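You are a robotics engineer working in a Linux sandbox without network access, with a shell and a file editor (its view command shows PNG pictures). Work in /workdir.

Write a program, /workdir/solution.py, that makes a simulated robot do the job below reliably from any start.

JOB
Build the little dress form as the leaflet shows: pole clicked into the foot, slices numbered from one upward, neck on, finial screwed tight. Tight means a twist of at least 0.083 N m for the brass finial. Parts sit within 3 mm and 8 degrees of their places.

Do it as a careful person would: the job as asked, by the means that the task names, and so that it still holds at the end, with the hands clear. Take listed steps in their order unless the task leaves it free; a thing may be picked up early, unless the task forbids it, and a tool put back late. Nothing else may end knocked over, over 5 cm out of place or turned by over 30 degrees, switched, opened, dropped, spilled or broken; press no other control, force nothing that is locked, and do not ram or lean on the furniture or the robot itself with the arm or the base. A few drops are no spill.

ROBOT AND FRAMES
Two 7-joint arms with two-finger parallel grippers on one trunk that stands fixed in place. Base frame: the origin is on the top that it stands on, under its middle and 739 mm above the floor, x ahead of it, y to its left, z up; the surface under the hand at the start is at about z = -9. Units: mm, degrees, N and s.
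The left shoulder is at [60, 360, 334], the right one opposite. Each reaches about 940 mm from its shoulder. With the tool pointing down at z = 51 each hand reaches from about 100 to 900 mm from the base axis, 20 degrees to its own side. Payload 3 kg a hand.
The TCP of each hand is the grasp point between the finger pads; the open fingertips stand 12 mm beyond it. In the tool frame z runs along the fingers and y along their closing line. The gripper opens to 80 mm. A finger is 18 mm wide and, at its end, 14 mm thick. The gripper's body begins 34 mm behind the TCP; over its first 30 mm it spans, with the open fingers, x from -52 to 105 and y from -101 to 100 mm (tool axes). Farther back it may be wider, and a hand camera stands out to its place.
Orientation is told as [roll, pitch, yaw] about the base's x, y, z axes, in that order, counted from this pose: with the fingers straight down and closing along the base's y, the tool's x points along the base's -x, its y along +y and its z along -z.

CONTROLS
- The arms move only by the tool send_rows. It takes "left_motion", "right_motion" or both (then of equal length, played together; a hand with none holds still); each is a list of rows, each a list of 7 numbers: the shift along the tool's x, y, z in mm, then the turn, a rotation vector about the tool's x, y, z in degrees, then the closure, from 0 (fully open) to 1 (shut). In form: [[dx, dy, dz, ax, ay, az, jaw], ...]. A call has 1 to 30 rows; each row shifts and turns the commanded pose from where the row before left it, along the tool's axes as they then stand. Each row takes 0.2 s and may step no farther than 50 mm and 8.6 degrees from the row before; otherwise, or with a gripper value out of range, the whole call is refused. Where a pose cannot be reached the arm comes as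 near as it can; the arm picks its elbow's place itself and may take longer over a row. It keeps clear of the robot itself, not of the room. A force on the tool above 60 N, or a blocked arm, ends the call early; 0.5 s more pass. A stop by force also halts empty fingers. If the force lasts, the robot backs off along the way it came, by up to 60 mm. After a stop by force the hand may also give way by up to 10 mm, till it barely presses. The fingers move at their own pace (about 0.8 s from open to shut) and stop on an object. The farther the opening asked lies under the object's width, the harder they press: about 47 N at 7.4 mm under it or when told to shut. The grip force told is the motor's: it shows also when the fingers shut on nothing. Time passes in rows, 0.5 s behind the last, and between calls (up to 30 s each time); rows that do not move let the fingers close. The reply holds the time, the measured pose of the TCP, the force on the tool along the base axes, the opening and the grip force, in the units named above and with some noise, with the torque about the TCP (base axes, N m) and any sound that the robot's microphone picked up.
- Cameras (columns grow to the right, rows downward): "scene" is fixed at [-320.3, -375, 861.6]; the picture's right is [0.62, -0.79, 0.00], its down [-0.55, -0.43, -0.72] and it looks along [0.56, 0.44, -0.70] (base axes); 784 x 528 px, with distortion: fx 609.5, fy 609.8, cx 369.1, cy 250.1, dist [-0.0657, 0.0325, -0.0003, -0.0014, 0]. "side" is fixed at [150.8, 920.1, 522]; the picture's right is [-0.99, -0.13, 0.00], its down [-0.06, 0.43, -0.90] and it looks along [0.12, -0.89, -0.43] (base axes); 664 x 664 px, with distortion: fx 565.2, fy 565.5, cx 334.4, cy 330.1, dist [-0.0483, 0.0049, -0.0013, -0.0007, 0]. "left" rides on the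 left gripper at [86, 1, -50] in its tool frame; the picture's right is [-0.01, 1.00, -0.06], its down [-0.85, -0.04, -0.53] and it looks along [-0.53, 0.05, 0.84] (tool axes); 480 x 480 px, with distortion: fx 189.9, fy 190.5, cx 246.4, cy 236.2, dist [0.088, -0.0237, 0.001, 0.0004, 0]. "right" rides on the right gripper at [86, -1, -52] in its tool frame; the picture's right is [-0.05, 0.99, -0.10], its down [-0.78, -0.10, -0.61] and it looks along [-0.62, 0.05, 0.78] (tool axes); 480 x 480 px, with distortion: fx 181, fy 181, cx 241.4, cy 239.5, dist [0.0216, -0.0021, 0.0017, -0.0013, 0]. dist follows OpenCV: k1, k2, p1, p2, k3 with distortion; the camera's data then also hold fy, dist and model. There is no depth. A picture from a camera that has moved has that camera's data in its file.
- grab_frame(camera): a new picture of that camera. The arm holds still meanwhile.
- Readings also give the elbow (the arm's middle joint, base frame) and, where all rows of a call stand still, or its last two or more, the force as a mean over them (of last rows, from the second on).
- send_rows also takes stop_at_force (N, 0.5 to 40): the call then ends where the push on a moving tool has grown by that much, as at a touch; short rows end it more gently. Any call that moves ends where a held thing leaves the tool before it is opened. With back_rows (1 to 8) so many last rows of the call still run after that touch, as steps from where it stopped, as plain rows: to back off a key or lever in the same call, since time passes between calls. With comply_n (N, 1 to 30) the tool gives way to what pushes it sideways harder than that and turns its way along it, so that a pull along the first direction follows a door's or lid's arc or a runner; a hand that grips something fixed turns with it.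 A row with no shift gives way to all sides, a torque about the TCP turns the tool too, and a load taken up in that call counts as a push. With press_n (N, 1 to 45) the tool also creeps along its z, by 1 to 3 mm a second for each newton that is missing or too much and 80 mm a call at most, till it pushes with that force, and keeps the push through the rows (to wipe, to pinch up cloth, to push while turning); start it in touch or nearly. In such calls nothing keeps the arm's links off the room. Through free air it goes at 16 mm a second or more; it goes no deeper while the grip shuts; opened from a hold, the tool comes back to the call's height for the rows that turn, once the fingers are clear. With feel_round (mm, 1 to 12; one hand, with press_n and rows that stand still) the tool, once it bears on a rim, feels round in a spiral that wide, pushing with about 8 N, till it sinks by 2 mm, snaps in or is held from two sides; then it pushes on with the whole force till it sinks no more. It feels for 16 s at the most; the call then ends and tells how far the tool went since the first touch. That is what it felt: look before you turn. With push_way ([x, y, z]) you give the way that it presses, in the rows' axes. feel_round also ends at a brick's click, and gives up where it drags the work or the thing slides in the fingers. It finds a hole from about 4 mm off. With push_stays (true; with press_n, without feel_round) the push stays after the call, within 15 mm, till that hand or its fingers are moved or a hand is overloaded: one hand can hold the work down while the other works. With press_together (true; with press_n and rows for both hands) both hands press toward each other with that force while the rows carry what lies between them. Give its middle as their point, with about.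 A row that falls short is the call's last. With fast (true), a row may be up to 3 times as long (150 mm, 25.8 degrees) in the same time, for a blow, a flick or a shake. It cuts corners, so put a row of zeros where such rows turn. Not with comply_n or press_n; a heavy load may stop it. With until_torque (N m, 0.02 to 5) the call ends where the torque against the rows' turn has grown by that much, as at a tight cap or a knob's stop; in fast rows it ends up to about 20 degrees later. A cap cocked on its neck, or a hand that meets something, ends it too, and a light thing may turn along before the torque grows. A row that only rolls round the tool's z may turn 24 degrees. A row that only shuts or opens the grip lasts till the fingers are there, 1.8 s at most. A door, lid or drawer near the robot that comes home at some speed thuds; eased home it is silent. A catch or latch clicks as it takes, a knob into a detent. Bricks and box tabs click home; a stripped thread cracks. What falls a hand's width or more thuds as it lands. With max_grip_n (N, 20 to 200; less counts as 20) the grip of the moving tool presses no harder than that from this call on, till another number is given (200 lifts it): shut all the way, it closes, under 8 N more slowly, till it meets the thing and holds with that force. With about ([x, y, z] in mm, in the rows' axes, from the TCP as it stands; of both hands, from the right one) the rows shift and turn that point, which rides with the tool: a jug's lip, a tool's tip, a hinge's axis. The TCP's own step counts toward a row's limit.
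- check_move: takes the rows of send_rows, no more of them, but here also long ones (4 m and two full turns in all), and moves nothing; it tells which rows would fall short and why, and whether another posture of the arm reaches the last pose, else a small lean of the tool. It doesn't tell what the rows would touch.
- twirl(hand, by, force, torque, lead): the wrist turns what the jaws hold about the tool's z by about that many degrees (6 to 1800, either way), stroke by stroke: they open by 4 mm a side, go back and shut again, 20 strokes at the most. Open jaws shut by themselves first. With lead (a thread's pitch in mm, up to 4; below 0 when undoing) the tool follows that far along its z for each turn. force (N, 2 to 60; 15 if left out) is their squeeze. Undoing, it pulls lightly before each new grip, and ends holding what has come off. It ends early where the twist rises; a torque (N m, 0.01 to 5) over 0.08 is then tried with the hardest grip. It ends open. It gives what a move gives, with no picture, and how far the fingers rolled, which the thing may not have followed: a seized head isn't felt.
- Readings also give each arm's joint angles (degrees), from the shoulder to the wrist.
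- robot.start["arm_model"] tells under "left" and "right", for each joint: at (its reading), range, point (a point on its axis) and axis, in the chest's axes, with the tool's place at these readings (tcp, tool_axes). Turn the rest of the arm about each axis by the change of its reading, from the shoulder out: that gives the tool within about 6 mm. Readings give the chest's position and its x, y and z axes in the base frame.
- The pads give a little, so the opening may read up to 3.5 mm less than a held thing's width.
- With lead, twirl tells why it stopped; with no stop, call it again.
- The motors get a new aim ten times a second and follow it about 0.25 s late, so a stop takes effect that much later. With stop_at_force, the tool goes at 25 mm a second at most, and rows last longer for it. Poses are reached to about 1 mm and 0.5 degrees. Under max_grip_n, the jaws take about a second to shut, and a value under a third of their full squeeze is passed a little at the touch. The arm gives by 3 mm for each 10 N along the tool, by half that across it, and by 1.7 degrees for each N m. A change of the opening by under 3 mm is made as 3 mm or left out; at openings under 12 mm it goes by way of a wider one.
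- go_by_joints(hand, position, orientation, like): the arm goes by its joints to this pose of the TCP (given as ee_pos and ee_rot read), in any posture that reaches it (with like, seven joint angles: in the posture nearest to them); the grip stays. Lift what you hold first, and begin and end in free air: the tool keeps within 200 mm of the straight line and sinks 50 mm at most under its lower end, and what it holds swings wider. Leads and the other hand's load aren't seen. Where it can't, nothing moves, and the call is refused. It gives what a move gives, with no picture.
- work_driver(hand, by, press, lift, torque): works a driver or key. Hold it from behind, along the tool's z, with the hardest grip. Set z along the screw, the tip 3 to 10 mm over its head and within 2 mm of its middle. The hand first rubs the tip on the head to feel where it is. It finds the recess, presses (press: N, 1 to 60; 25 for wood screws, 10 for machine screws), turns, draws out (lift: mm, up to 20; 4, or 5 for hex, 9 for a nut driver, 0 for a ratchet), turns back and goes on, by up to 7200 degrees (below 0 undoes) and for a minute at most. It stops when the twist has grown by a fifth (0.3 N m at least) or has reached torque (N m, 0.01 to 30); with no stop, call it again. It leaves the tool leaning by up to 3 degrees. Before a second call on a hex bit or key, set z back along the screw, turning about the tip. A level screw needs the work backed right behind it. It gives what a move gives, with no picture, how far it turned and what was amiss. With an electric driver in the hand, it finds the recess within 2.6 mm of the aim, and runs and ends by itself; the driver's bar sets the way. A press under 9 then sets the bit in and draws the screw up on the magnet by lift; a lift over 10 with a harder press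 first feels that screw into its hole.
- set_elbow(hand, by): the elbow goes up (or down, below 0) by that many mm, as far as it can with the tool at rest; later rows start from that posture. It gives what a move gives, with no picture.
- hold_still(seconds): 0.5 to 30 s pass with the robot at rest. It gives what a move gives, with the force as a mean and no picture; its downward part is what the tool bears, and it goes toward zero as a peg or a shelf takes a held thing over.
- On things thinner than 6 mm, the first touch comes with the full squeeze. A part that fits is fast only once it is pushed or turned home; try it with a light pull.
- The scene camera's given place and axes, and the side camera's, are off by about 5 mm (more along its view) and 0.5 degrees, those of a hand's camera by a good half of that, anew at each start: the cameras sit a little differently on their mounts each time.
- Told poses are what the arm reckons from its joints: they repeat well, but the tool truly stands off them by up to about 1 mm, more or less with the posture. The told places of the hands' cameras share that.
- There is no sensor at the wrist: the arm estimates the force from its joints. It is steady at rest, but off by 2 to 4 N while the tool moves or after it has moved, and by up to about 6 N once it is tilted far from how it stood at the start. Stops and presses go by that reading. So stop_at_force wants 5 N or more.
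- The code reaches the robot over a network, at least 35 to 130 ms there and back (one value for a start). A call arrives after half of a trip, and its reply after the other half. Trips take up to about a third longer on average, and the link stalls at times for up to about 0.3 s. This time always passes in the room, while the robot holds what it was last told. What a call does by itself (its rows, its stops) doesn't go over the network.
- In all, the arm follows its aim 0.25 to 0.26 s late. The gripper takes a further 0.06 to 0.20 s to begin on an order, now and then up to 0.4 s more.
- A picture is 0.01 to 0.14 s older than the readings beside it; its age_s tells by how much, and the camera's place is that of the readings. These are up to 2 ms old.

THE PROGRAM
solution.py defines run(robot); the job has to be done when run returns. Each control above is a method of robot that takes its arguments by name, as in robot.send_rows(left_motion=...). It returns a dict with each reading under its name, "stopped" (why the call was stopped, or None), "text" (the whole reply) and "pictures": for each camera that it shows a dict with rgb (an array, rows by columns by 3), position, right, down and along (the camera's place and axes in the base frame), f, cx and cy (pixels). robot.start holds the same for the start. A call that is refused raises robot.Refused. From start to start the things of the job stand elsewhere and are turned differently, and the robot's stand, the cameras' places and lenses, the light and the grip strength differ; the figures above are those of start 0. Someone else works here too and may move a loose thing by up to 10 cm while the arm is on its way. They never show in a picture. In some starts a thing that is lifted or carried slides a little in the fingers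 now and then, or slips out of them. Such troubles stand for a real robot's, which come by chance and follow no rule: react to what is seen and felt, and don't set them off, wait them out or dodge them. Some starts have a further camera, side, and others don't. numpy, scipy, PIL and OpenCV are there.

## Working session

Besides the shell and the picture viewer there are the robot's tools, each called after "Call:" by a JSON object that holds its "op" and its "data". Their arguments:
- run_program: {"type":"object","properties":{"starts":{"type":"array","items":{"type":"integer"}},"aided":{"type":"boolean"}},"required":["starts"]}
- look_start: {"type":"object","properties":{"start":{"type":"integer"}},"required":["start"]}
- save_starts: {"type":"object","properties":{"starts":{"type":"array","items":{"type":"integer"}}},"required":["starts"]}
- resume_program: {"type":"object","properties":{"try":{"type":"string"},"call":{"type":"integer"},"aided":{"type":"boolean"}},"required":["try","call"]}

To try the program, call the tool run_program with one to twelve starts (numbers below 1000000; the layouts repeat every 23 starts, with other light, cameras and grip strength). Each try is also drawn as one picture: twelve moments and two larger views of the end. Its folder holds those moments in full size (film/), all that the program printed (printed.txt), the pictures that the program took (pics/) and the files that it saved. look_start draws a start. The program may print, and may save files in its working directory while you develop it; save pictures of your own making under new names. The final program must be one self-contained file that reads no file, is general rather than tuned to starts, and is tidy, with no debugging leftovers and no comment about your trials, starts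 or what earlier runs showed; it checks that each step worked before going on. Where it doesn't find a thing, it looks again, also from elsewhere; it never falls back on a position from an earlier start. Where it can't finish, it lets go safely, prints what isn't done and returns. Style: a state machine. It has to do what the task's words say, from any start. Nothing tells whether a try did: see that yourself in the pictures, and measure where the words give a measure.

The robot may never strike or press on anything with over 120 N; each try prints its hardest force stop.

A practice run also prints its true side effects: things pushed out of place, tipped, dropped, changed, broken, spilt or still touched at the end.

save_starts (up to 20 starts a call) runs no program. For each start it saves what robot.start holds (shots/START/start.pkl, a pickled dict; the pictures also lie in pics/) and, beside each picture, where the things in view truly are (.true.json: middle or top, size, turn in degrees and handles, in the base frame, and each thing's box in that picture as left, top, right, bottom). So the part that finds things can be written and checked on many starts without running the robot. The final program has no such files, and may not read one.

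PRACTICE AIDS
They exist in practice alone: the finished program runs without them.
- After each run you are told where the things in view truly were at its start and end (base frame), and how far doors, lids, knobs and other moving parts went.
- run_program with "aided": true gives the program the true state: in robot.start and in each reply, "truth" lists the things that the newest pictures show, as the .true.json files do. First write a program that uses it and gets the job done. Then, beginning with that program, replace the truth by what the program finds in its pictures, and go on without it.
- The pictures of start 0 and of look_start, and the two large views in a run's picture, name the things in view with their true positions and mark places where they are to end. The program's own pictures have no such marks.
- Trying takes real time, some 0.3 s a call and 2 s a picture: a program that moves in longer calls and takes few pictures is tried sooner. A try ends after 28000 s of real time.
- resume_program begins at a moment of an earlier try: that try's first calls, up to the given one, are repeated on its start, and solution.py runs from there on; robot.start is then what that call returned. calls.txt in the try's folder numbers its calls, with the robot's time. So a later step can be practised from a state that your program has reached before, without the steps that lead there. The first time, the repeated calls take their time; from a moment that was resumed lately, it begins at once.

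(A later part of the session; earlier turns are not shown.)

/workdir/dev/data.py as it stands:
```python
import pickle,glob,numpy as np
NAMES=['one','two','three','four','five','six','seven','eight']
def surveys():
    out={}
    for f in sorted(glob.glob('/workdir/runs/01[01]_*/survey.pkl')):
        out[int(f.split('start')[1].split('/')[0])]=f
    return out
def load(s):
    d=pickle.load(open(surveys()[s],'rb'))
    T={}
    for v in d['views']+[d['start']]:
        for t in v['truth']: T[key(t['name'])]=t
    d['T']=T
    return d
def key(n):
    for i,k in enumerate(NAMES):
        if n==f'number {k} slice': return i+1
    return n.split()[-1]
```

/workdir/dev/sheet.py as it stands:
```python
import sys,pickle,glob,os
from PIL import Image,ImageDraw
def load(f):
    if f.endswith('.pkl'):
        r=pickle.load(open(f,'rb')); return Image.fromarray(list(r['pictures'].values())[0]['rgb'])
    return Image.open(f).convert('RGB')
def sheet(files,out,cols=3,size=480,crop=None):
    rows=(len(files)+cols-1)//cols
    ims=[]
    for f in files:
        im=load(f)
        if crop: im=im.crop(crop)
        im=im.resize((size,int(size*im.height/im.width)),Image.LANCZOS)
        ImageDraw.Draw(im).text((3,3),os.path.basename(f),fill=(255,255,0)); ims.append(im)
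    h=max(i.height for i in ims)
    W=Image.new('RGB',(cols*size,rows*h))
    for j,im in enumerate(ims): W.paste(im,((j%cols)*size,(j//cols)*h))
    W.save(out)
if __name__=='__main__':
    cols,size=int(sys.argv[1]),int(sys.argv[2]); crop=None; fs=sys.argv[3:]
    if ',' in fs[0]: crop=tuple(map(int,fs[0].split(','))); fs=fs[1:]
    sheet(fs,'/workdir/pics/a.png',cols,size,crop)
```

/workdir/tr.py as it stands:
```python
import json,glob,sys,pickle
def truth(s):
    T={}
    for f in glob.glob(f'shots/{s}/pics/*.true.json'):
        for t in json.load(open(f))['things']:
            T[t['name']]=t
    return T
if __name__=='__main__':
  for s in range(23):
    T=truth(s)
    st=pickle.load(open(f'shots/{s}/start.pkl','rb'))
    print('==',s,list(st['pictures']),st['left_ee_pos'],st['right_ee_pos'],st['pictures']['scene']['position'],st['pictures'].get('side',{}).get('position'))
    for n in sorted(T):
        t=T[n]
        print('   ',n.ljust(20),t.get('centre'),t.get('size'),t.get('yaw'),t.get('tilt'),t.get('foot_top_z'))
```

View /workdir/pics/lay.png

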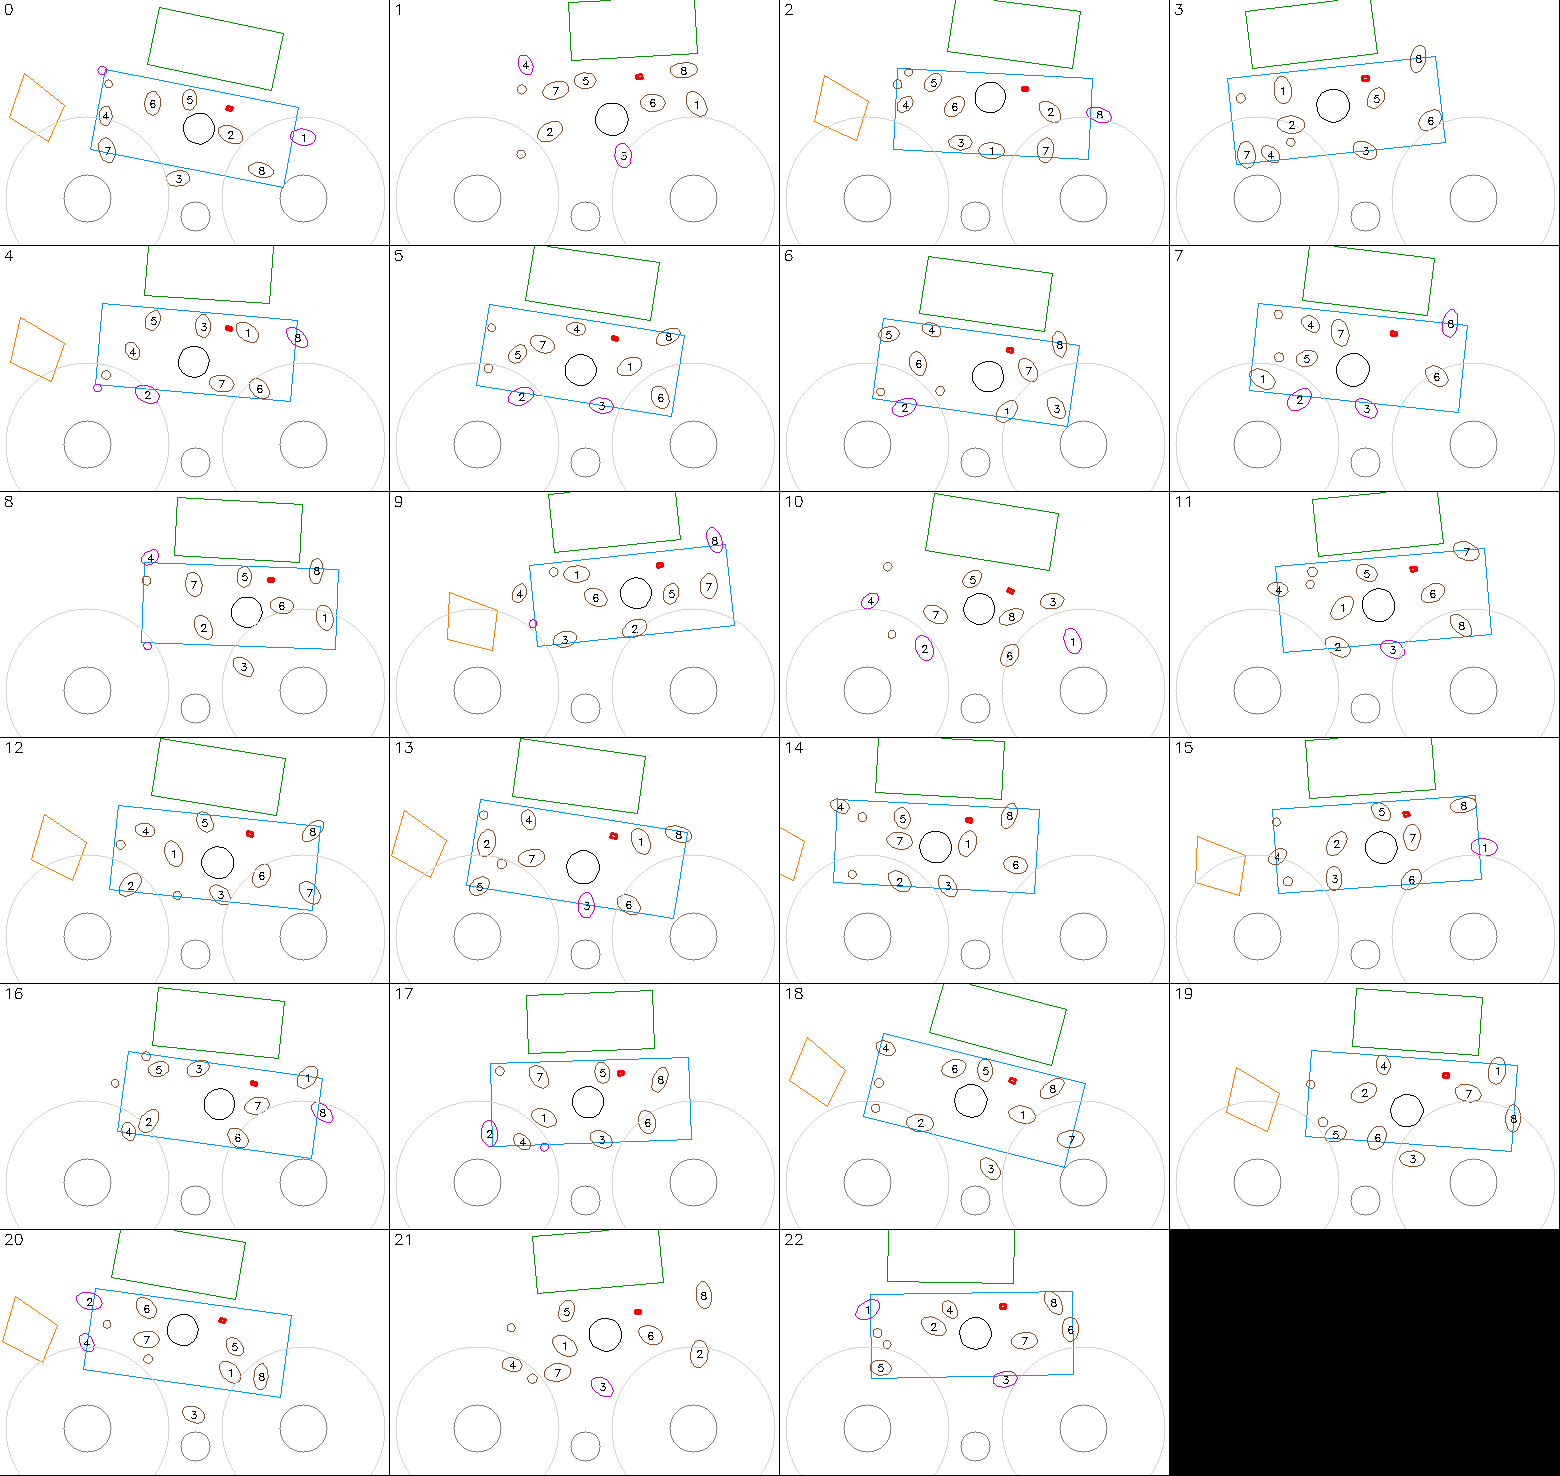

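View /workdir/pics/a.png

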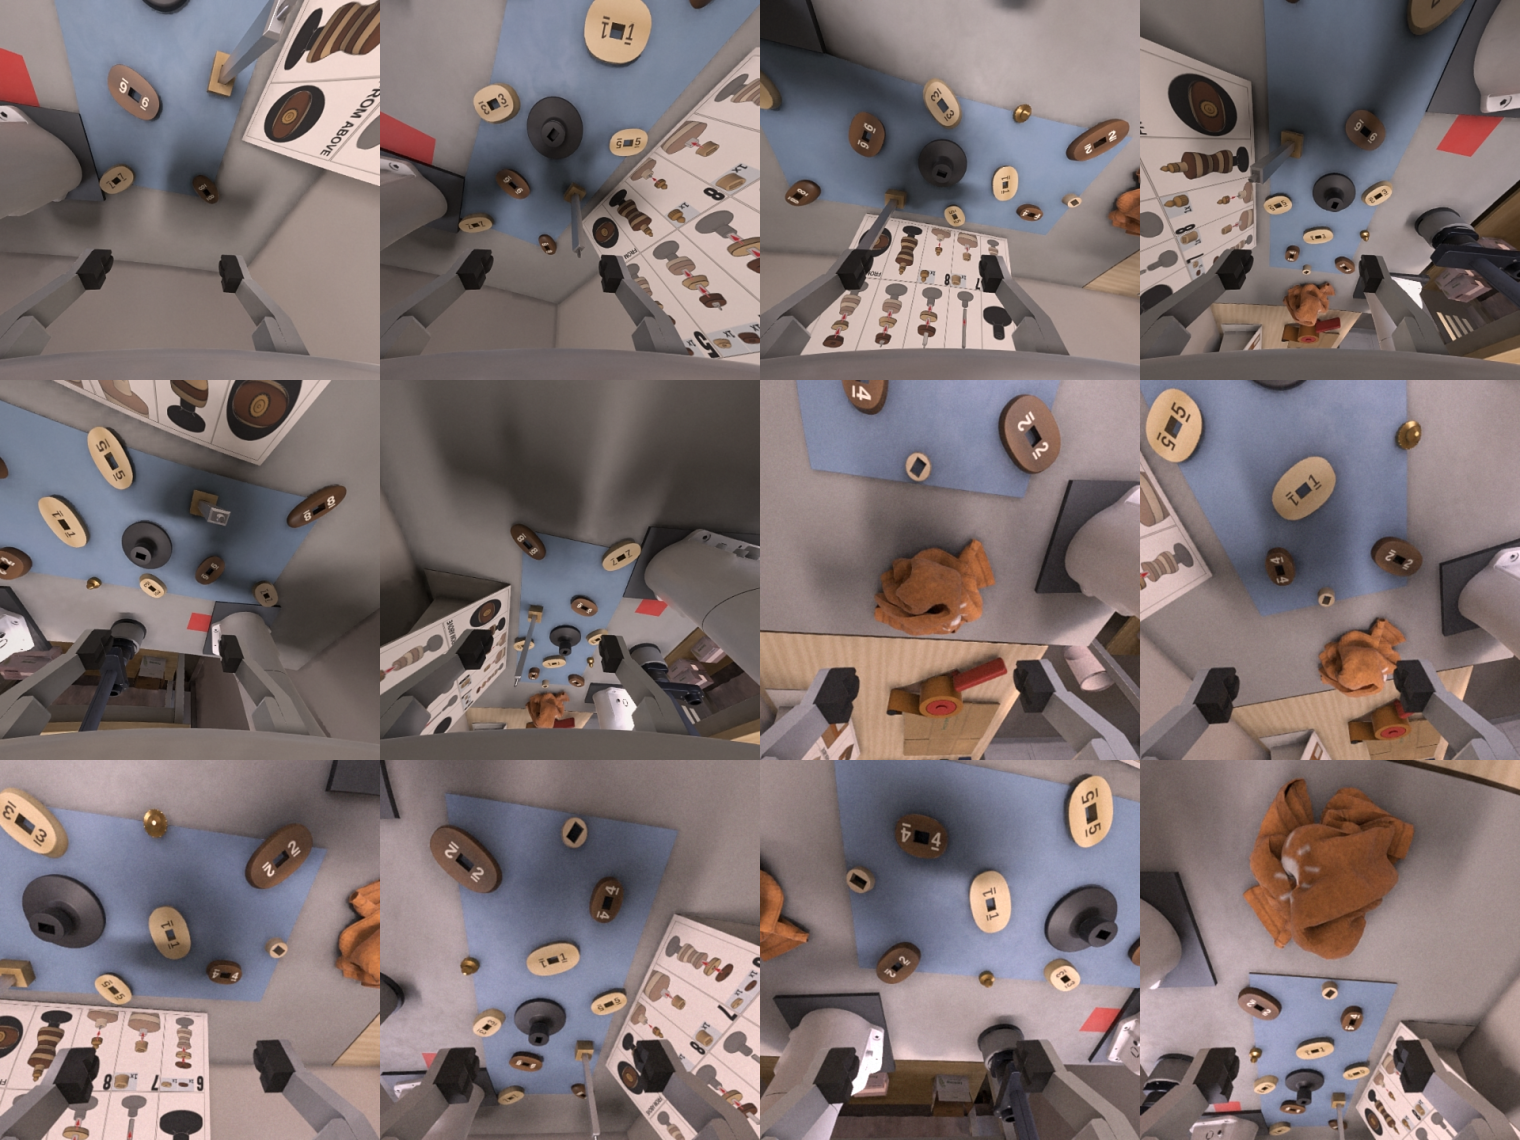

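```bash
cd /workdir; python3 dev/sheet.py 3 520 runs/003_start0/{foot,pole,fin}.pkl runs/005_start0/p2.pkl runs/006_start0/five1.pkl runs/007_start0/f1.pkl; python3 - <<'E'
import sys; sys.path.insert(0,'.'); sys.path.insert(0,'dev')
from tr import truth
from data import key
import numpy as np
for s in range(23):
    T={key(n):t for n,t in truth(s).items()}
    if 'board' not in T: continue
    b=T['board']; a=np.radians(b['yaw']); R=np.array([[np.cos(a),np.sin(a)],[-np.sin(a),np.cos(a)]])
    f=lambda k:(R@(np.array(T[k]['centre'][:2])-b['centre'][:2])).round().tolist()+[(T[k]['yaw']-b['yaw']+90)%180-90]
    print(s,b['size'],b['foot_top_z'],'leaf',f('leaflet'),T['leaflet']['size'],'pole',f('pole'),T['pole']['size'][2],'foot',f('foot'))
E
```

```text
0 [656.0, 272.0, 29.0] [-9.0, 20.0] leaf [18.0, 273.0, -1.0] [420.0, 193.0, 265.0] pole [103.0, 88.0, 0.0] 167.0 foot [15.0, 2.0, 6.0]
2 [651.0, 270.0, 29.0] [-6.0, 23.0] leaf [55.0, 277.0, -5.0] [420.0, 193.0, 265.0] pole [103.0, 87.0, 5.0] 166.0 foot [-12.0, 53.0, -88.0]
3 [699.0, 289.0, 31.0] [-6.0, 25.0] leaf [-53.0, 267.0, 1.0] [420.0, 193.0, 265.0] pole [109.0, 95.0, -4.0] 178.0 foot [-8.0, 17.0, -64.0]
4 [653.0, 271.0, 29.0] [-4.0, 25.0] leaf [19.0, 277.0, 1.0] [420.0, 193.0, 265.0] pole [102.0, 90.0, 0.0] 166.0 foot [-5.0, -31.0, -84.0]
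5 [658.0, 273.0, 29.0] [-8.0, 21.0] leaf [-0.0, 265.0, 0.0] [420.0, 193.0, 265.0] pole [103.0, 89.0, 0.0] 168.0 foot [7.0, -31.0, -84.0]
6 [657.0, 272.0, 29.0] [-9.0, 20.0] leaf [-2.0, 264.0, 0.0] [420.0, 193.0, 265.0] pole [103.0, 89.0, 0.0] 167.0 foot [43.0, -8.0, -76.0]
7 [699.0, 290.0, 31.0] [-9.0, 22.0] leaf [6.0, 265.0, -1.0] [420.0, 193.0, 265.0] pole [110.0, 94.0, 0.0] 178.0 foot [-14.0, -41.0, -74.0]
8 [649.0, 269.0, 29.0] [-2.0, 27.0] leaf [-14.0, 254.0, -1.0] [420.0, 193.0, 265.0] pole [101.0, 90.0, 0.0] 165.0 foot [24.0, -20.0, 9.0]
9 [659.0, 273.0, 29.0] [-7.0, 22.0] leaf [-30.0, 266.0, 0.0] [420.0, 193.0, 265.0] pole [103.0, 91.0, -2.0] 168.0 foot [15.0, 5.0, -8.0]
11 [698.0, 289.0, 31.0] [-8.0, 23.0] leaf [4.0, 265.0, 1.0] [420.0, 193.0, 265.0] pole [109.0, 95.0, 0.0] 178.0 foot [-18.0, -13.0, -86.0]
12 [678.0, 281.0, 30.0] [-9.0, 21.0] leaf [-18.0, 270.0, -3.0] [420.0, 193.0, 265.0] pole [107.0, 92.0, 0.0] 173.0 foot [10.0, -15.0, -10.0]
13 [699.0, 289.0, 31.0] [-3.0, 28.0] leaf [-35.0, 274.0, 1.0] [420.0, 193.0, 265.0] pole [109.0, 95.0, 0.0] 178.0 foot [25.0, -23.0, -80.0]
14 [672.0, 278.0, 30.0] [0.0, 29.0] leaf [-2.0, 265.0, 0.0] [420.0, 193.0, 265.0] pole [105.0, 93.0, 0.0] 171.0 foot [-2.0, -2.0, -7.0]
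15 [678.0, 281.0, 30.0] [-10.0, 20.0] leaf [-3.0, 265.0, 0.0] [420.0, 193.0, 265.0] pole [106.0, 93.0, 1.0] 173.0 foot [15.0, -13.0, 11.0]
16 [652.0, 270.0, 29.0] [-6.0, 22.0] leaf [-43.0, 270.0, 2.0] [420.0, 193.0, 265.0] pole [102.0, 88.0, 0.0] 166.0 foot [-1.0, 3.0, 2.0]
17 [662.0, 274.0, 29.0] [-7.0, 22.0] leaf [8.0, 265.0, 0.0] [420.0, 193.0, 265.0] pole [103.0, 90.0, 0.0] 168.0 foot [-8.0, -2.0, 16.0]
18 [691.0, 286.0, 31.0] [-4.0, 27.0] leaf [13.0, 275.0, -1.0] [420.0, 193.0, 265.0] pole [108.0, 94.0, 0.0] 176.0 foot [-10.0, -4.0, -10.0]
19 [690.0, 286.0, 31.0] [-3.0, 27.0] leaf [1.0, 265.0, 0.0] [420.0, 193.0, 265.0] pole [109.0, 93.0, 0.0] 176.0 foot [-13.0, -33.0, -19.0]
20 [662.0, 274.0, 29.0] [-5.0, 25.0] leaf [-70.0, 268.0, -2.0] [420.0, 193.0, 265.0] pole [105.0, 89.0, 0.0] 169.0 foot [-23.0, 40.0, 56.0]
22 [673.0, 279.0, 30.0] [-1.0, 29.0] leaf [-66.0, 271.0, -2.0] [420.0, 193.0, 265.0] pole [105.0, 92.0, 0.0] 171.0 foot [12.0, 4.0, 3.0]
```

View /workdir/pics/a.png

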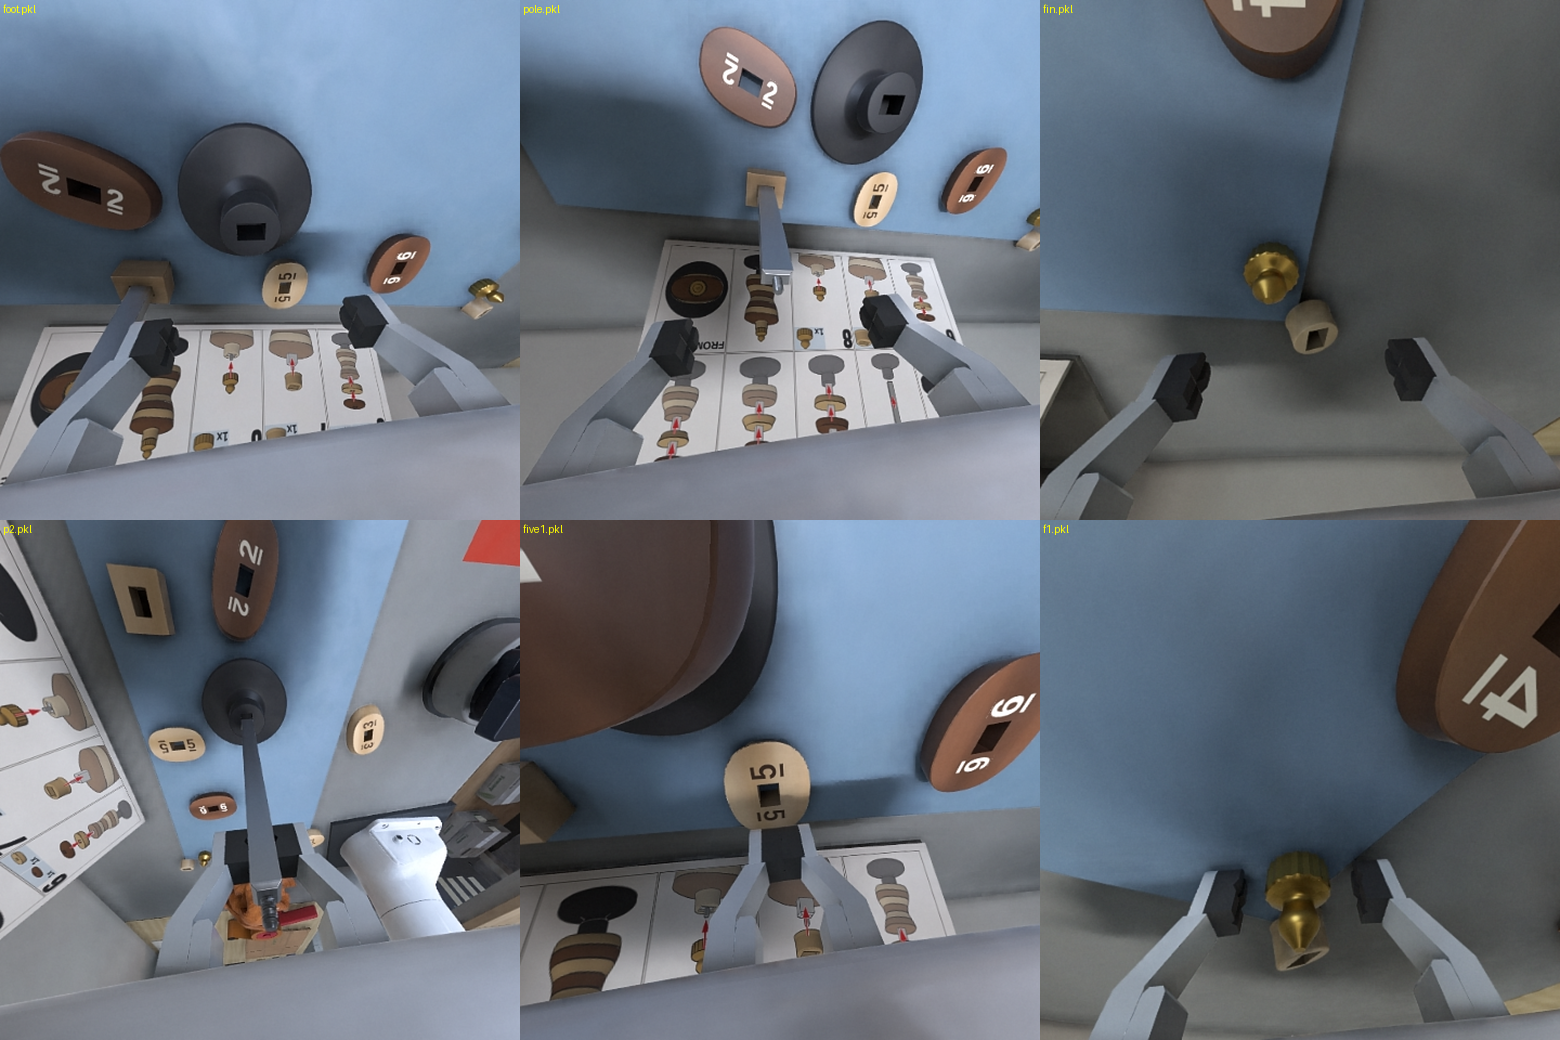

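```bash
cd /workdir; mkdir -p src; cat > src/10_geometry.py <<'E'
# ---------------------------------------------------------------- geometry

def pose(position=(0, 0, 0), angles=(0, 0, 0)):
    """A 4 x 4 pose from a position and roll, pitch and yaw in degrees."""
    T = np.eye(4)
    T[:3, :3] = Rotation.from_euler("xyz", angles, degrees=True).as_matrix()
    T[:3, 3] = position
    return T


def nudge(step):
    """A 4 x 4 pose from a shift and a rotation vector in radians."""
    T = np.eye(4)
    T[:3, :3] = Rotation.from_rotvec(step[3:]).as_matrix()
    T[:3, 3] = step[:3]
    return T


def between(A, B):
    """The shift and rotation vector that lead from pose A to pose B, in A's axes."""
    D = inv(A) @ B
    return np.r_[D[:3, 3], Rotation.from_matrix(D[:3, :3]).as_rotvec()]


def moved(T, shift):
    """The pose T shifted along the base axes."""
    return pose(shift) @ T


def apply(T, points):
    return points @ T[:3, :3].T + T[:3, 3]


def yaw_of(T):
    return np.degrees(np.arctan2(T[1, 0], T[0, 0]))


def tilt_of(T):
    return np.degrees(np.arccos(min(1.0, abs(T[2, 2]))))


def wrap(angle, period=360):
    return (angle + period / 2) % period - period / 2


def flat_gap(A, B):
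    """The distance between two poses as seen from above."""
    return norm(A[:2, 3] - B[:2, 3])


def oval(a, b, z, power=2.0, count=48):
    turn = np.arange(count) * 2 * np.pi / count
    c, s = np.cos(turn), np.sin(turn)
    radius = (np.abs(c) ** power + np.abs(s) ** power) ** (-1 / power)
    return np.c_[a * radius * c, b * radius * s, np.full(count, float(z))]


def disc(radius, z, count=48):
    return oval(radius, radius, z, count=count)


def oblong(a, b, z):
    return np.array([[a, b, z], [-a, b, z], [-a, -b, z], [a, -b, z]], float)


def corners(xs, ys, zs):
    return np.array(list(product(xs, ys, zs)), float)


class Solid:
    """The convex hull of some points."""

    def __init__(self, *rings):
        self.points = np.vstack(rings)
        hull = ConvexHull(self.points)
        self.faces = hull.equations
        self.planes = np.unique(self.faces.round(4), axis=0)
        self.edges = np.array([(corner[k - 1], corner[k - 2], face, other[k])
                               for face, (corner, other) in enumerate(zip(hull.simplices, hull.neighbors))
                               for k in range(3) if other[k] > face])
        normals = self.faces[self.edges[:, 2:], :3]
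        self.sharp = (normals[:, 0] * normals[:, 1]).sum(1) < np.cos(np.radians(36))
        self.middle = (self.points.min(0) + self.points.max(0)) / 2
        self.radius = norm(self.points - self.middle, axis=1).max()

    def lines(self, eye):
        """The ends of the outline edges and creases that face an eye."""
        facing = (self.faces[:, :3] @ eye + self.faces[:, 3] > 0)[self.edges[:, 2:]].sum(1)
        return self.edges[(facing == 1) | ((facing == 2) & self.sharp), :2]

    def gap(self, points):
        """A lower bound of each point's distance, below zero inside."""
        return (points @ self.planes[:, :3].T + self.planes[:, 3]).max(-1)

    def hides(self, points, eye, grow):
        """Which of the points lie behind or in the solid, grown by so much, as seen from an eye."""
        near = points @ self.planes[:, :3].T + self.planes[:, 3] - grow
        far = self.planes[:, :3] @ eye + self.planes[:, 3] - grow
        crossing = near / (near - far + 1e-12)
        enters = np.where(near > 0, crossing, 0).max(1)
        leaves = np.where(far > 0, crossing, 1).min(1)
        return (enters < leaves) & ~((near > 0) & (far > 0)).any(1)


class Shape:
    """Convex solids and flat marks. A mark is a loop, and whether its inside is lighter (1), darker (-1) or either (0)."""

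    def __init__(self, solids, marks=()):
        self.solids, self.marks = solids, marks
        self.points = np.vstack([solid.points for solid in solids] + [loop for loop, _ in marks])
        self.height = self.points[:, 2].max()

    def lines(self, eye):
        """The edges to be expected from an eye: the numbers of their ends, and their shade."""
        found, first = [], 0
        for solid in self.solids:
            ends = solid.lines(eye) + first
            found.append(np.c_[ends, np.zeros(len(ends), int)])
            first += len(solid.points)
        for loop, shade in self.marks:
            ends = first + np.arange(len(loop))
            if eye[2] > loop[0, 2]:
                found.append(np.c_[ends, np.roll(ends, -1), np.full(len(loop), shade)])
            first += len(loop)
        return np.vstack(found)


class Body:
    """A shape at a pose."""

    def __init__(self, name, shape, T, scale=1.0):
        self.name, self.shape, self.T, self.scale = name, shape, T, scale

    def at(self, T):
        return Body(self.name, self.shape, T, self.scale)

    def local(self, points):
        return (points - self.T[:3, 3]) @ self.T[:3, :3] / self.scale

    def world(self, points):
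        return apply(self.T, points * self.scale)

    @property
    def height(self):
        return self.shape.height * self.scale

    def gap(self, points):
        local = self.local(points)
        return self.scale * np.min([solid.gap(local) for solid in self.shape.solids], 0)

    def hides(self, points, eye, grow):
        points, eye = self.local(points), self.local(eye)
        rays = (points - eye) / norm(points - eye, axis=1)[:, None]
        hidden = np.zeros(len(points), bool)
        for solid in self.shape.solids:
            close = norm(np.cross(rays, solid.middle - eye), axis=1) < solid.radius + 2 * abs(grow)
            if close.any():
                hidden[close] |= solid.hides(points[close], eye, grow)
        return hidden


E
cat > src/00_head.py <<'E'
"""Builds the little dress form: foot, pole, eight slices, neck and finial."""
from itertools import product

import cv2
import numpy as np
from numpy.linalg import inv, norm
from scipy.optimize import linear_sum_assignment
from scipy.spatial import ConvexHull
from scipy.spatial.transform import Rotation


E
python3 - <<'E'
import pickle,numpy as np,cv2
r=pickle.load(open('/workdir/runs/003_start0/fin.pkl','rb')); c=list(r['pictures'].values())[0]
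print({k:v for k,v in c.items() if k!='rgb'}, r['left_ee_pos'], r['left_ee_rot'],r['left_width'])
import sys; sys.path.insert(0,'/workdir/dev')
from data import *
ims=[]
for s in (0,24,35,41):
    d=load(s)
    for j in (0,9):
        c=list(d['views'][j]['pictures'].values())[0]
        ims.append(cv2.resize(c['rgb'][250:480,0:480],None,fx=1.6,fy=1.6,interpolation=cv2.INTER_CUBIC))
cv2.imwrite('/workdir/pics/a.png',np.vstack([np.hstack(ims[i:i+2]) for i in range(0,8,2)])[...,::-1])
E
```

```text
Traceback (most recent call last):
  File "<stdin>", line 3, in <module>
KeyError: 'left_ee_pos'
```

View /workdir/pics/a.png

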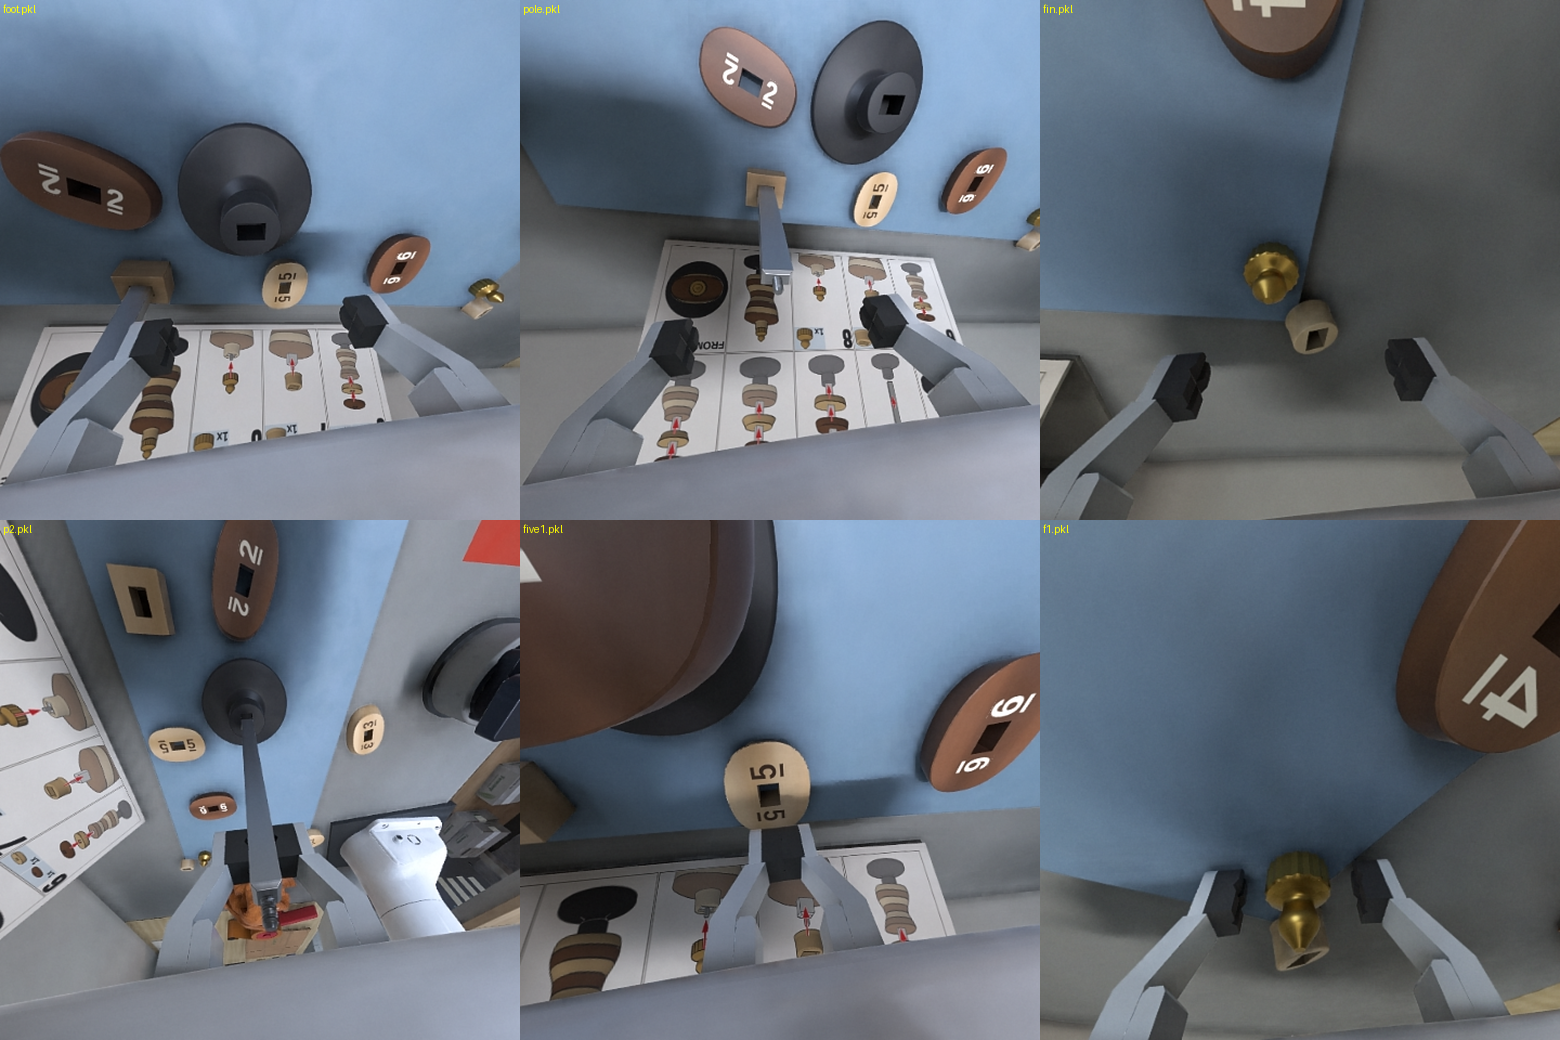

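```bash
cd /workdir; cat > src/40_kinematics.py <<'E'
# ---------------------------------------------------------------- arm model

DOWN = np.diag([-1.0, 1.0, -1.0, 1.0])


def tool_pose(position, angles):
    return pose(position, angles) @ DOWN


class Chain:
    """The joints of one arm. Joint angles are in degrees, one posture to a row."""

    def __init__(self, model, chest):
        joints = model["joints"]
        self.rest = np.array([joint["at"] for joint in joints], float)
        self.low, self.high = np.array([joint["range"] for joint in joints], float).T
        self.points = apply(chest, np.array([joint["point"] for joint in joints], float))
        axes = np.array([joint["axis"] for joint in joints], float) @ chest[:3, :3].T
        self.axes = axes / norm(axes, axis=1)[:, None]
        tool = pose(model["tcp"])
        tool[:3, :3] = Rotation.from_matrix(np.transpose(model["tool_axes"])).as_matrix()
        self.tool = chest @ tool

    def links(self, q):
        """How each link has moved from the rest posture."""
        T, out = np.eye(4), []
        for point, axis, turn in zip(self.points, self.axes, np.radians(q - self.rest).T):
            step = np.tile(np.eye(4), (len(q), 1, 1))
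            step[:, :3, :3] = Rotation.from_rotvec(turn[:, None] * axis).as_matrix()
            step[:, :3, 3] = point - step[:, :3, :3] @ point
            T = T @ step
            out.append(T)
        return np.stack(out, 1)

    def forward(self, q):
        return self.links(q)[:, 6] @ self.tool
E
cat > dev/build.sh <<'E'
#!/bin/sh
cd /workdir; cat src/*.py > dev/sol.py
E
chmod +x dev/build.sh; python3 - <<'E'
import pickle,numpy as np
st=pickle.load(open('/workdir/shots/0/start.pkl','rb'))
print(st['arm_model']['right']); print([k for k in st]); c=st['pictures']['right']; print({k:v for k,v in c.items() if k!='rgb'})
import sys; sys.path.insert(0,'/workdir/dev')
from data import *
for s in (0,35):
  for l in load(s)['log']: print(l[0],l[1],l[4])
E
```

```text
{'at': [31.61, 2.38, 4.99, 129.01, -0.31, 48.54, 36.7], 'range': [[-164.0, 164.0], [-99.0, 99.0], [-164.0, 164.0], [6.0, 174.0], [-164.0, 164.0], [-33.0, 179.0], [-209.0, 119.0]], 'point': [[60.0, -360.0, 0.0], [60.0, -360.0, 0.0], [71.2, -353.1, 315.8], [137.3, -304.0, 312.4], [412.0, -99.1, 120.4], [412.0, -99.1, 120.4], [482.6, -46.4, 13.5]], 'axis': [[0.0, 0.0, 1.0], [-0.5242, 0.8516, 0.0], [0.0353, 0.0217, 0.9991], [-0.5962, 0.8028, 0.0036], [0.601, 0.4493, -0.6611], [-0.5991, 0.8007, -0.0005], [0.0013, 0.0004, -1.0]], 'slides': [False, False, False, False, False, False, False], 'tcp': [482.8, -46.3, -86.5], 'tool_axes': [[-1.0, -0.0018, -0.0013], [-0.0018, 1.0, 0.0004], [0.0013, 0.0004, -1.0]]}
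['stopped', 'text', 'clock', 'left_ee_pos', 'left_ee_rot', 'left_wrist_force', 'left_wrist_torque', 'left_width', 'left_finger_force', 'left_joint angles', 'left_elbow', 'right_ee_pos', 'right_ee_rot', 'right_wrist_force', 'right_wrist_torque', 'right_width', 'right_finger_force', 'right_joint angles', 'right_elbow', 'chest position', 'chest axes', 'pictures', 'arm_model']
{'position': array([395.5, -47.4, 300.1]), 'right': array([0.048 , 0.9938, 0.101 ]), 'down': array([ 0.7815, -0.1003,  0.6158]), 'along': array([ 0.6222,  0.0495, -0.7814]), 'f': 181.0, 'cx': 241.4, 'cy': 239.5, 'fy': 181.0, 'dist': array([ 0.0216, -0.0021,  0.0017, -0.0013,  0.    ]), 'model': 'radial', 'age_s': 0.121}
left [489.6 412.5 380.    0. ] [-7.9, -21.9, 0.8, 134.5, 0.3, 67.4, -7.3]
left [380. 400. 400.   0.] [-7.6, -43.7, 0.4, 147.7, 0.3, 75.7, -7.4]
right [482.9 -46.2 380.    0. ] [31.0, -5.7, 5.4, 117.9, 0.5, 67.6, 36.1]
right [ 380. -400.  400.    0.] [14.5, -45.9, -16.9, 147.4, -12.3, 77.4, 5.1]
right [ 340. -400.  235.  -90.] [-7.5, -42.6, -0.8, 172.2, -0.6, 50.4, 82.6]
right [ 340. -150.  235.  -75.] [16.2, -28.8, 22.6, 161.4, 14.5, 46.4, 101.2]
right [300. -80. 235.   0.] [35.2, -23.6, 15.2, 158.1, 8.1, 45.3, 43.0]
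right [ 340. -150.  235.   90.] [44.2, -27.0, -8.0, 161.5, -5.1, 45.3, -49.4]
right [ 320. -150.  235.  180.] [61.4, -32.8, -25.0, 163.8, -18.1, 47.6, -128.0]
right [ 340. -400.  235.   90.] [14.4, -46.5, -27.3, 171.4, -23.8, 54.0, -80.8]
right [ 380. -400.  400.    0.] [-2.6, -43.8, -3.5, 147.7, -2.7, 76.1, -4.1]
left [340. 400. 235.  90.] [-25.5, -44.6, 20.8, 171.6, 18.3, 52.7, 68.5]
left [340. 150. 235.  75.] [-4.7, -36.0, 44.9, 160.1, 31.8, 51.5, 88.2]
left [300.  80. 235.   0.] [12.7, -28.6, 39.0, 157.4, 23.5, 48.2, 31.8]
left [340. 150. 235. -90.] [25.2, -27.6, 12.7, 161.6, 8.4, 45.5, -59.8]
left [ 320.  150.  235. -180.] [41.7, -30.5, -3.0, 164.3, -1.9, 45.9, -139.7]
left [340. 400. 235. -90.] [-2.4, -43.0, -7.1, 172.2, -6.1, 51.0, -93.3]
left [380. 400. 400.   0.] [-22.2, -44.6, 11.8, 147.3, 8.6, 76.9, -15.5]
left [648.7 176.  380.    0. ] [12.4, 10.3, 5.4, 98.1, -1.0, 71.6, 18.0]
left [380. 400. 400.   0.] [1.8, -43.9, -7.0, 147.4, -4.9, 76.4, -2.1]
right [ 547.  -290.7  380.     0. ] [3.1, -11.6, 4.6, 124.4, 1.0, 67.2, 7.3]
right [ 380. -400.  400.    0.] [-2.1, -43.9, -4.1, 147.7, -2.8, 75.9, -4.4]
right [ 345. -330.  235.  -90.] [-14.4, -44.6, 24.5, 170.9, 21.1, 53.1, 80.5]
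right [ 340. -130.  235.  -70.] [0.2, -31.2, 41.8, 158.2, 26.9, 49.4, 89.2]
right [300. -80. 235.   0.] [17.9, -27.0, 33.6, 157.8, 19.9, 46.9, 34.1]
right [ 340. -150.  235.   90.] [29.3, -27.1, 8.1, 161.6, 5.3, 45.3, -57.2]
right [ 320. -150.  235.  180.] [45.6, -30.6, -7.4, 164.3, -5.1, 46.0, -137.6]
right [ 340. -400.  235.   90.] [0.7, -43.3, -10.8, 172.1, -9.5, 51.1, -91.2]
right [ 380. -400.  400.    0.] [-18.8, -44.3, 9.3, 147.6, 6.5, 76.4, -13.6]
left [345. 330. 235.  90.] [-11.4, -44.0, 21.0, 171.1, 18.1, 52.4, 82.8]
left [340. 130. 235.  70.] [3.5, -29.7, 38.3, 158.4, 24.2, 48.6, 91.4]
left [300.  80. 235.   0.] [20.9, -26.2, 30.5, 157.9, 17.6, 46.4, 36.1]
left [340. 150. 235. -90.] [32.0, -27.1, 5.3, 161.6, 3.3, 45.4, -55.8]
left [ 320.  150.  235. -180.] [49.1, -30.9, -11.2, 164.2, -8.3, 46.3, -135.0]
left [340. 400. 235. -90.] [4.4, -43.9, -15.4, 171.9, -13.3, 51.8, -88.4]
left [380. 400. 400.   0.] [-14.5, -44.2, 5.9, 147.8, 4.1, 76.0, -11.2]
```

```bash
cd /workdir; cat > src/40_kinematics.py <<'E'
# ---------------------------------------------------------------- arm model

DOWN = np.diag([-1.0, 1.0, -1.0, 1.0])


def tool_pose(position, angles=(0, 0, 0)):
    return pose(position, angles) @ DOWN


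def row_of(a, b, count):
    return np.linspace(np.array(a, float), np.array(b, float), count)


class Chain:
    """The joints and links of one arm. Joint angles are in degrees, one posture to a row."""

    def __init__(self, model, chest):
        self.rest = np.array(model["at"], float)
        self.low, self.high = np.array(model["range"], float).T
        self.points = apply(chest, np.array(model["point"], float))
        axes = np.array(model["axis"], float) @ chest[:3, :3].T
        self.axes = axes / norm(axes, axis=1)[:, None]
        tool = pose(model["tcp"])
        tool[:3, :3] = Rotation.from_matrix(np.transpose(model["tool_axes"])).as_matrix()
        self.tool = chest @ tool
        self.shoulder = self.points[0]
        self.sense = np.sign(self.axes[0, 2])

    def links(self, q):
        """How each link has moved from the rest posture."""
        T, out = np.eye(4), []
        for point, axis, turn in zip(self.points, self.axes, np.radians(q - self.rest).T):
            step = np.tile(np.eye(4), (len(q), 1, 1))
            step[:, :3, :3] = Rotation.from_rotvec(turn[:, None] * axis).as_matrix()
            step[:, :3, 3] = point - step[:, :3, :3] @ point
            T = T @ step
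            out.append(T)
        return np.stack(out, 1)

    def forward(self, q):
        return self.links(q)[:, 6] @ self.tool

    def solve(self, goals, swivel=0.0):
        """Elbow-up postures for tool poses, and how many degrees each keeps from the joints' limits."""
        goals = np.asarray(goals)
        out = goals[:, :2, 3] - self.shoulder[:2]
        bearing = np.degrees(np.arctan2(out[:, 1], out[:, 0]))
        yaw = np.degrees(np.arctan2(-goals[:, 0, 1], goals[:, 1, 1]))
        q = np.tile([0.0, 10, 0, 130, 0, 45, 0], (len(goals), 1))
        q[:, 0], q[:, 2], q[:, 6] = self.sense * bearing - swivel, swivel, self.sense * wrap(bearing - yaw)
        free = [0, 1, 3, 4, 5, 6]
        for _ in range(12):
            links = self.links(q)
            tool = links[:, 6] @ self.tool
            turn = Rotation.from_matrix(goals[:, :3, :3] @ tool[:, :3, :3].transpose(0, 2, 1)).as_rotvec()
            miss = np.c_[goals[:, :3, 3] - tool[:, :3, 3], 300 * turn]
            axes = np.einsum("nkij,kj->nki", links[:, :, :3, :3], self.axes)
            points = np.einsum("nkij,kj->nki", links[:, :, :3, :3], self.points) + links[:, :, :3, 3]
            J = np.concatenate([np.cross(axes, tool[:, None, :3, 3] - points), 300 * axes], 2)[:, free]
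            step = np.degrees(np.linalg.solve(J @ J.transpose(0, 2, 1) + 30 * np.eye(6), J @ miss[..., None]))[..., 0]
            q[:, free] += step / np.maximum(1, np.abs(step).max(1) / 25)[:, None]
        middle = (self.low[6] + self.high[6]) / 2
        q[:, 6] = middle + wrap(q[:, 6] - middle)
        spare = np.minimum(q - self.low, self.high - q).min(1)
        return q, np.where(norm(miss, axis=1) < 0.5, spare, -90)


E
dev/build.sh; cp dev/sol.py solution.py; cat >> solution.py <<'E'
def run(robot):
    import time
    st=robot.start
    chest=pose(st['chest position']); chest[:3,:3]=np.array(st['chest axes']).T
    C={s:Chain(st['arm_model'][s],chest) for s in ('left','right')}
    def go(s,p,a,sw=0):
        q,sp=C[s].solve([tool_pose(p,a)],sw)
        t=time.time()
        try:
            L=robot.go_by_joints(hand=s,position=list(map(float,p)),orientation=list(map(float,a)),like=q[0].round(1).tolist())
        except robot.Refused as e:
            print('REF',s,p,a,q.round(),sp.round(),e); return
        print(s,p,a,q[0].round(1).tolist(),sp.round(),'->',L[s+'_ee_pos'],L[s+'_ee_rot'],L[s+'_joint angles'],L['clock'],L['stopped'],[l for l in L['text'].split('\n') if not l.startswith(('left','right','chest','clock'))])
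    go('right',(482,-46,380),(0,0,0)); go('left',(490,412,380),(0,0,0))
    go('right',(460,-330,600),(0,0,0)); go('left',(460,330,600),(0,0,0))
    go('left',(340,100,280),(0,0,90)); go('left',(340,100,280),(0,0,-170)); go('left',(340,100,280),(0,0,-170),30)
    go('left',(263,-360,280),(0,0,-170)); go('left',(263,-360,110),(0,0,-170))
    L=robot.send_rows(left_motion=[[0,0,10,0,0,0,0]]*2); print(L['left_ee_pos'],L['left_ee_rot'],L['left_joint angles'],L['clock'])
    robot.grab_frame(camera='scene');robot.grab_frame(camera='side')
    go('left',(153,-220,110),(0,0,-85));robot.grab_frame(camera='side')
    go('left',(200,-300,110),(0,0,-150));
    go('left',(200,-300,280),(0,0,-150));
    go('left',(460,330,600),(0,0,0))
    go('right',(300,0,300),(0,0,200))
    go('right',(300,0,300),(0,0,-60))
    go('right',(460,-330,600),(0,0,0));
E
```

```text
(no output)
```

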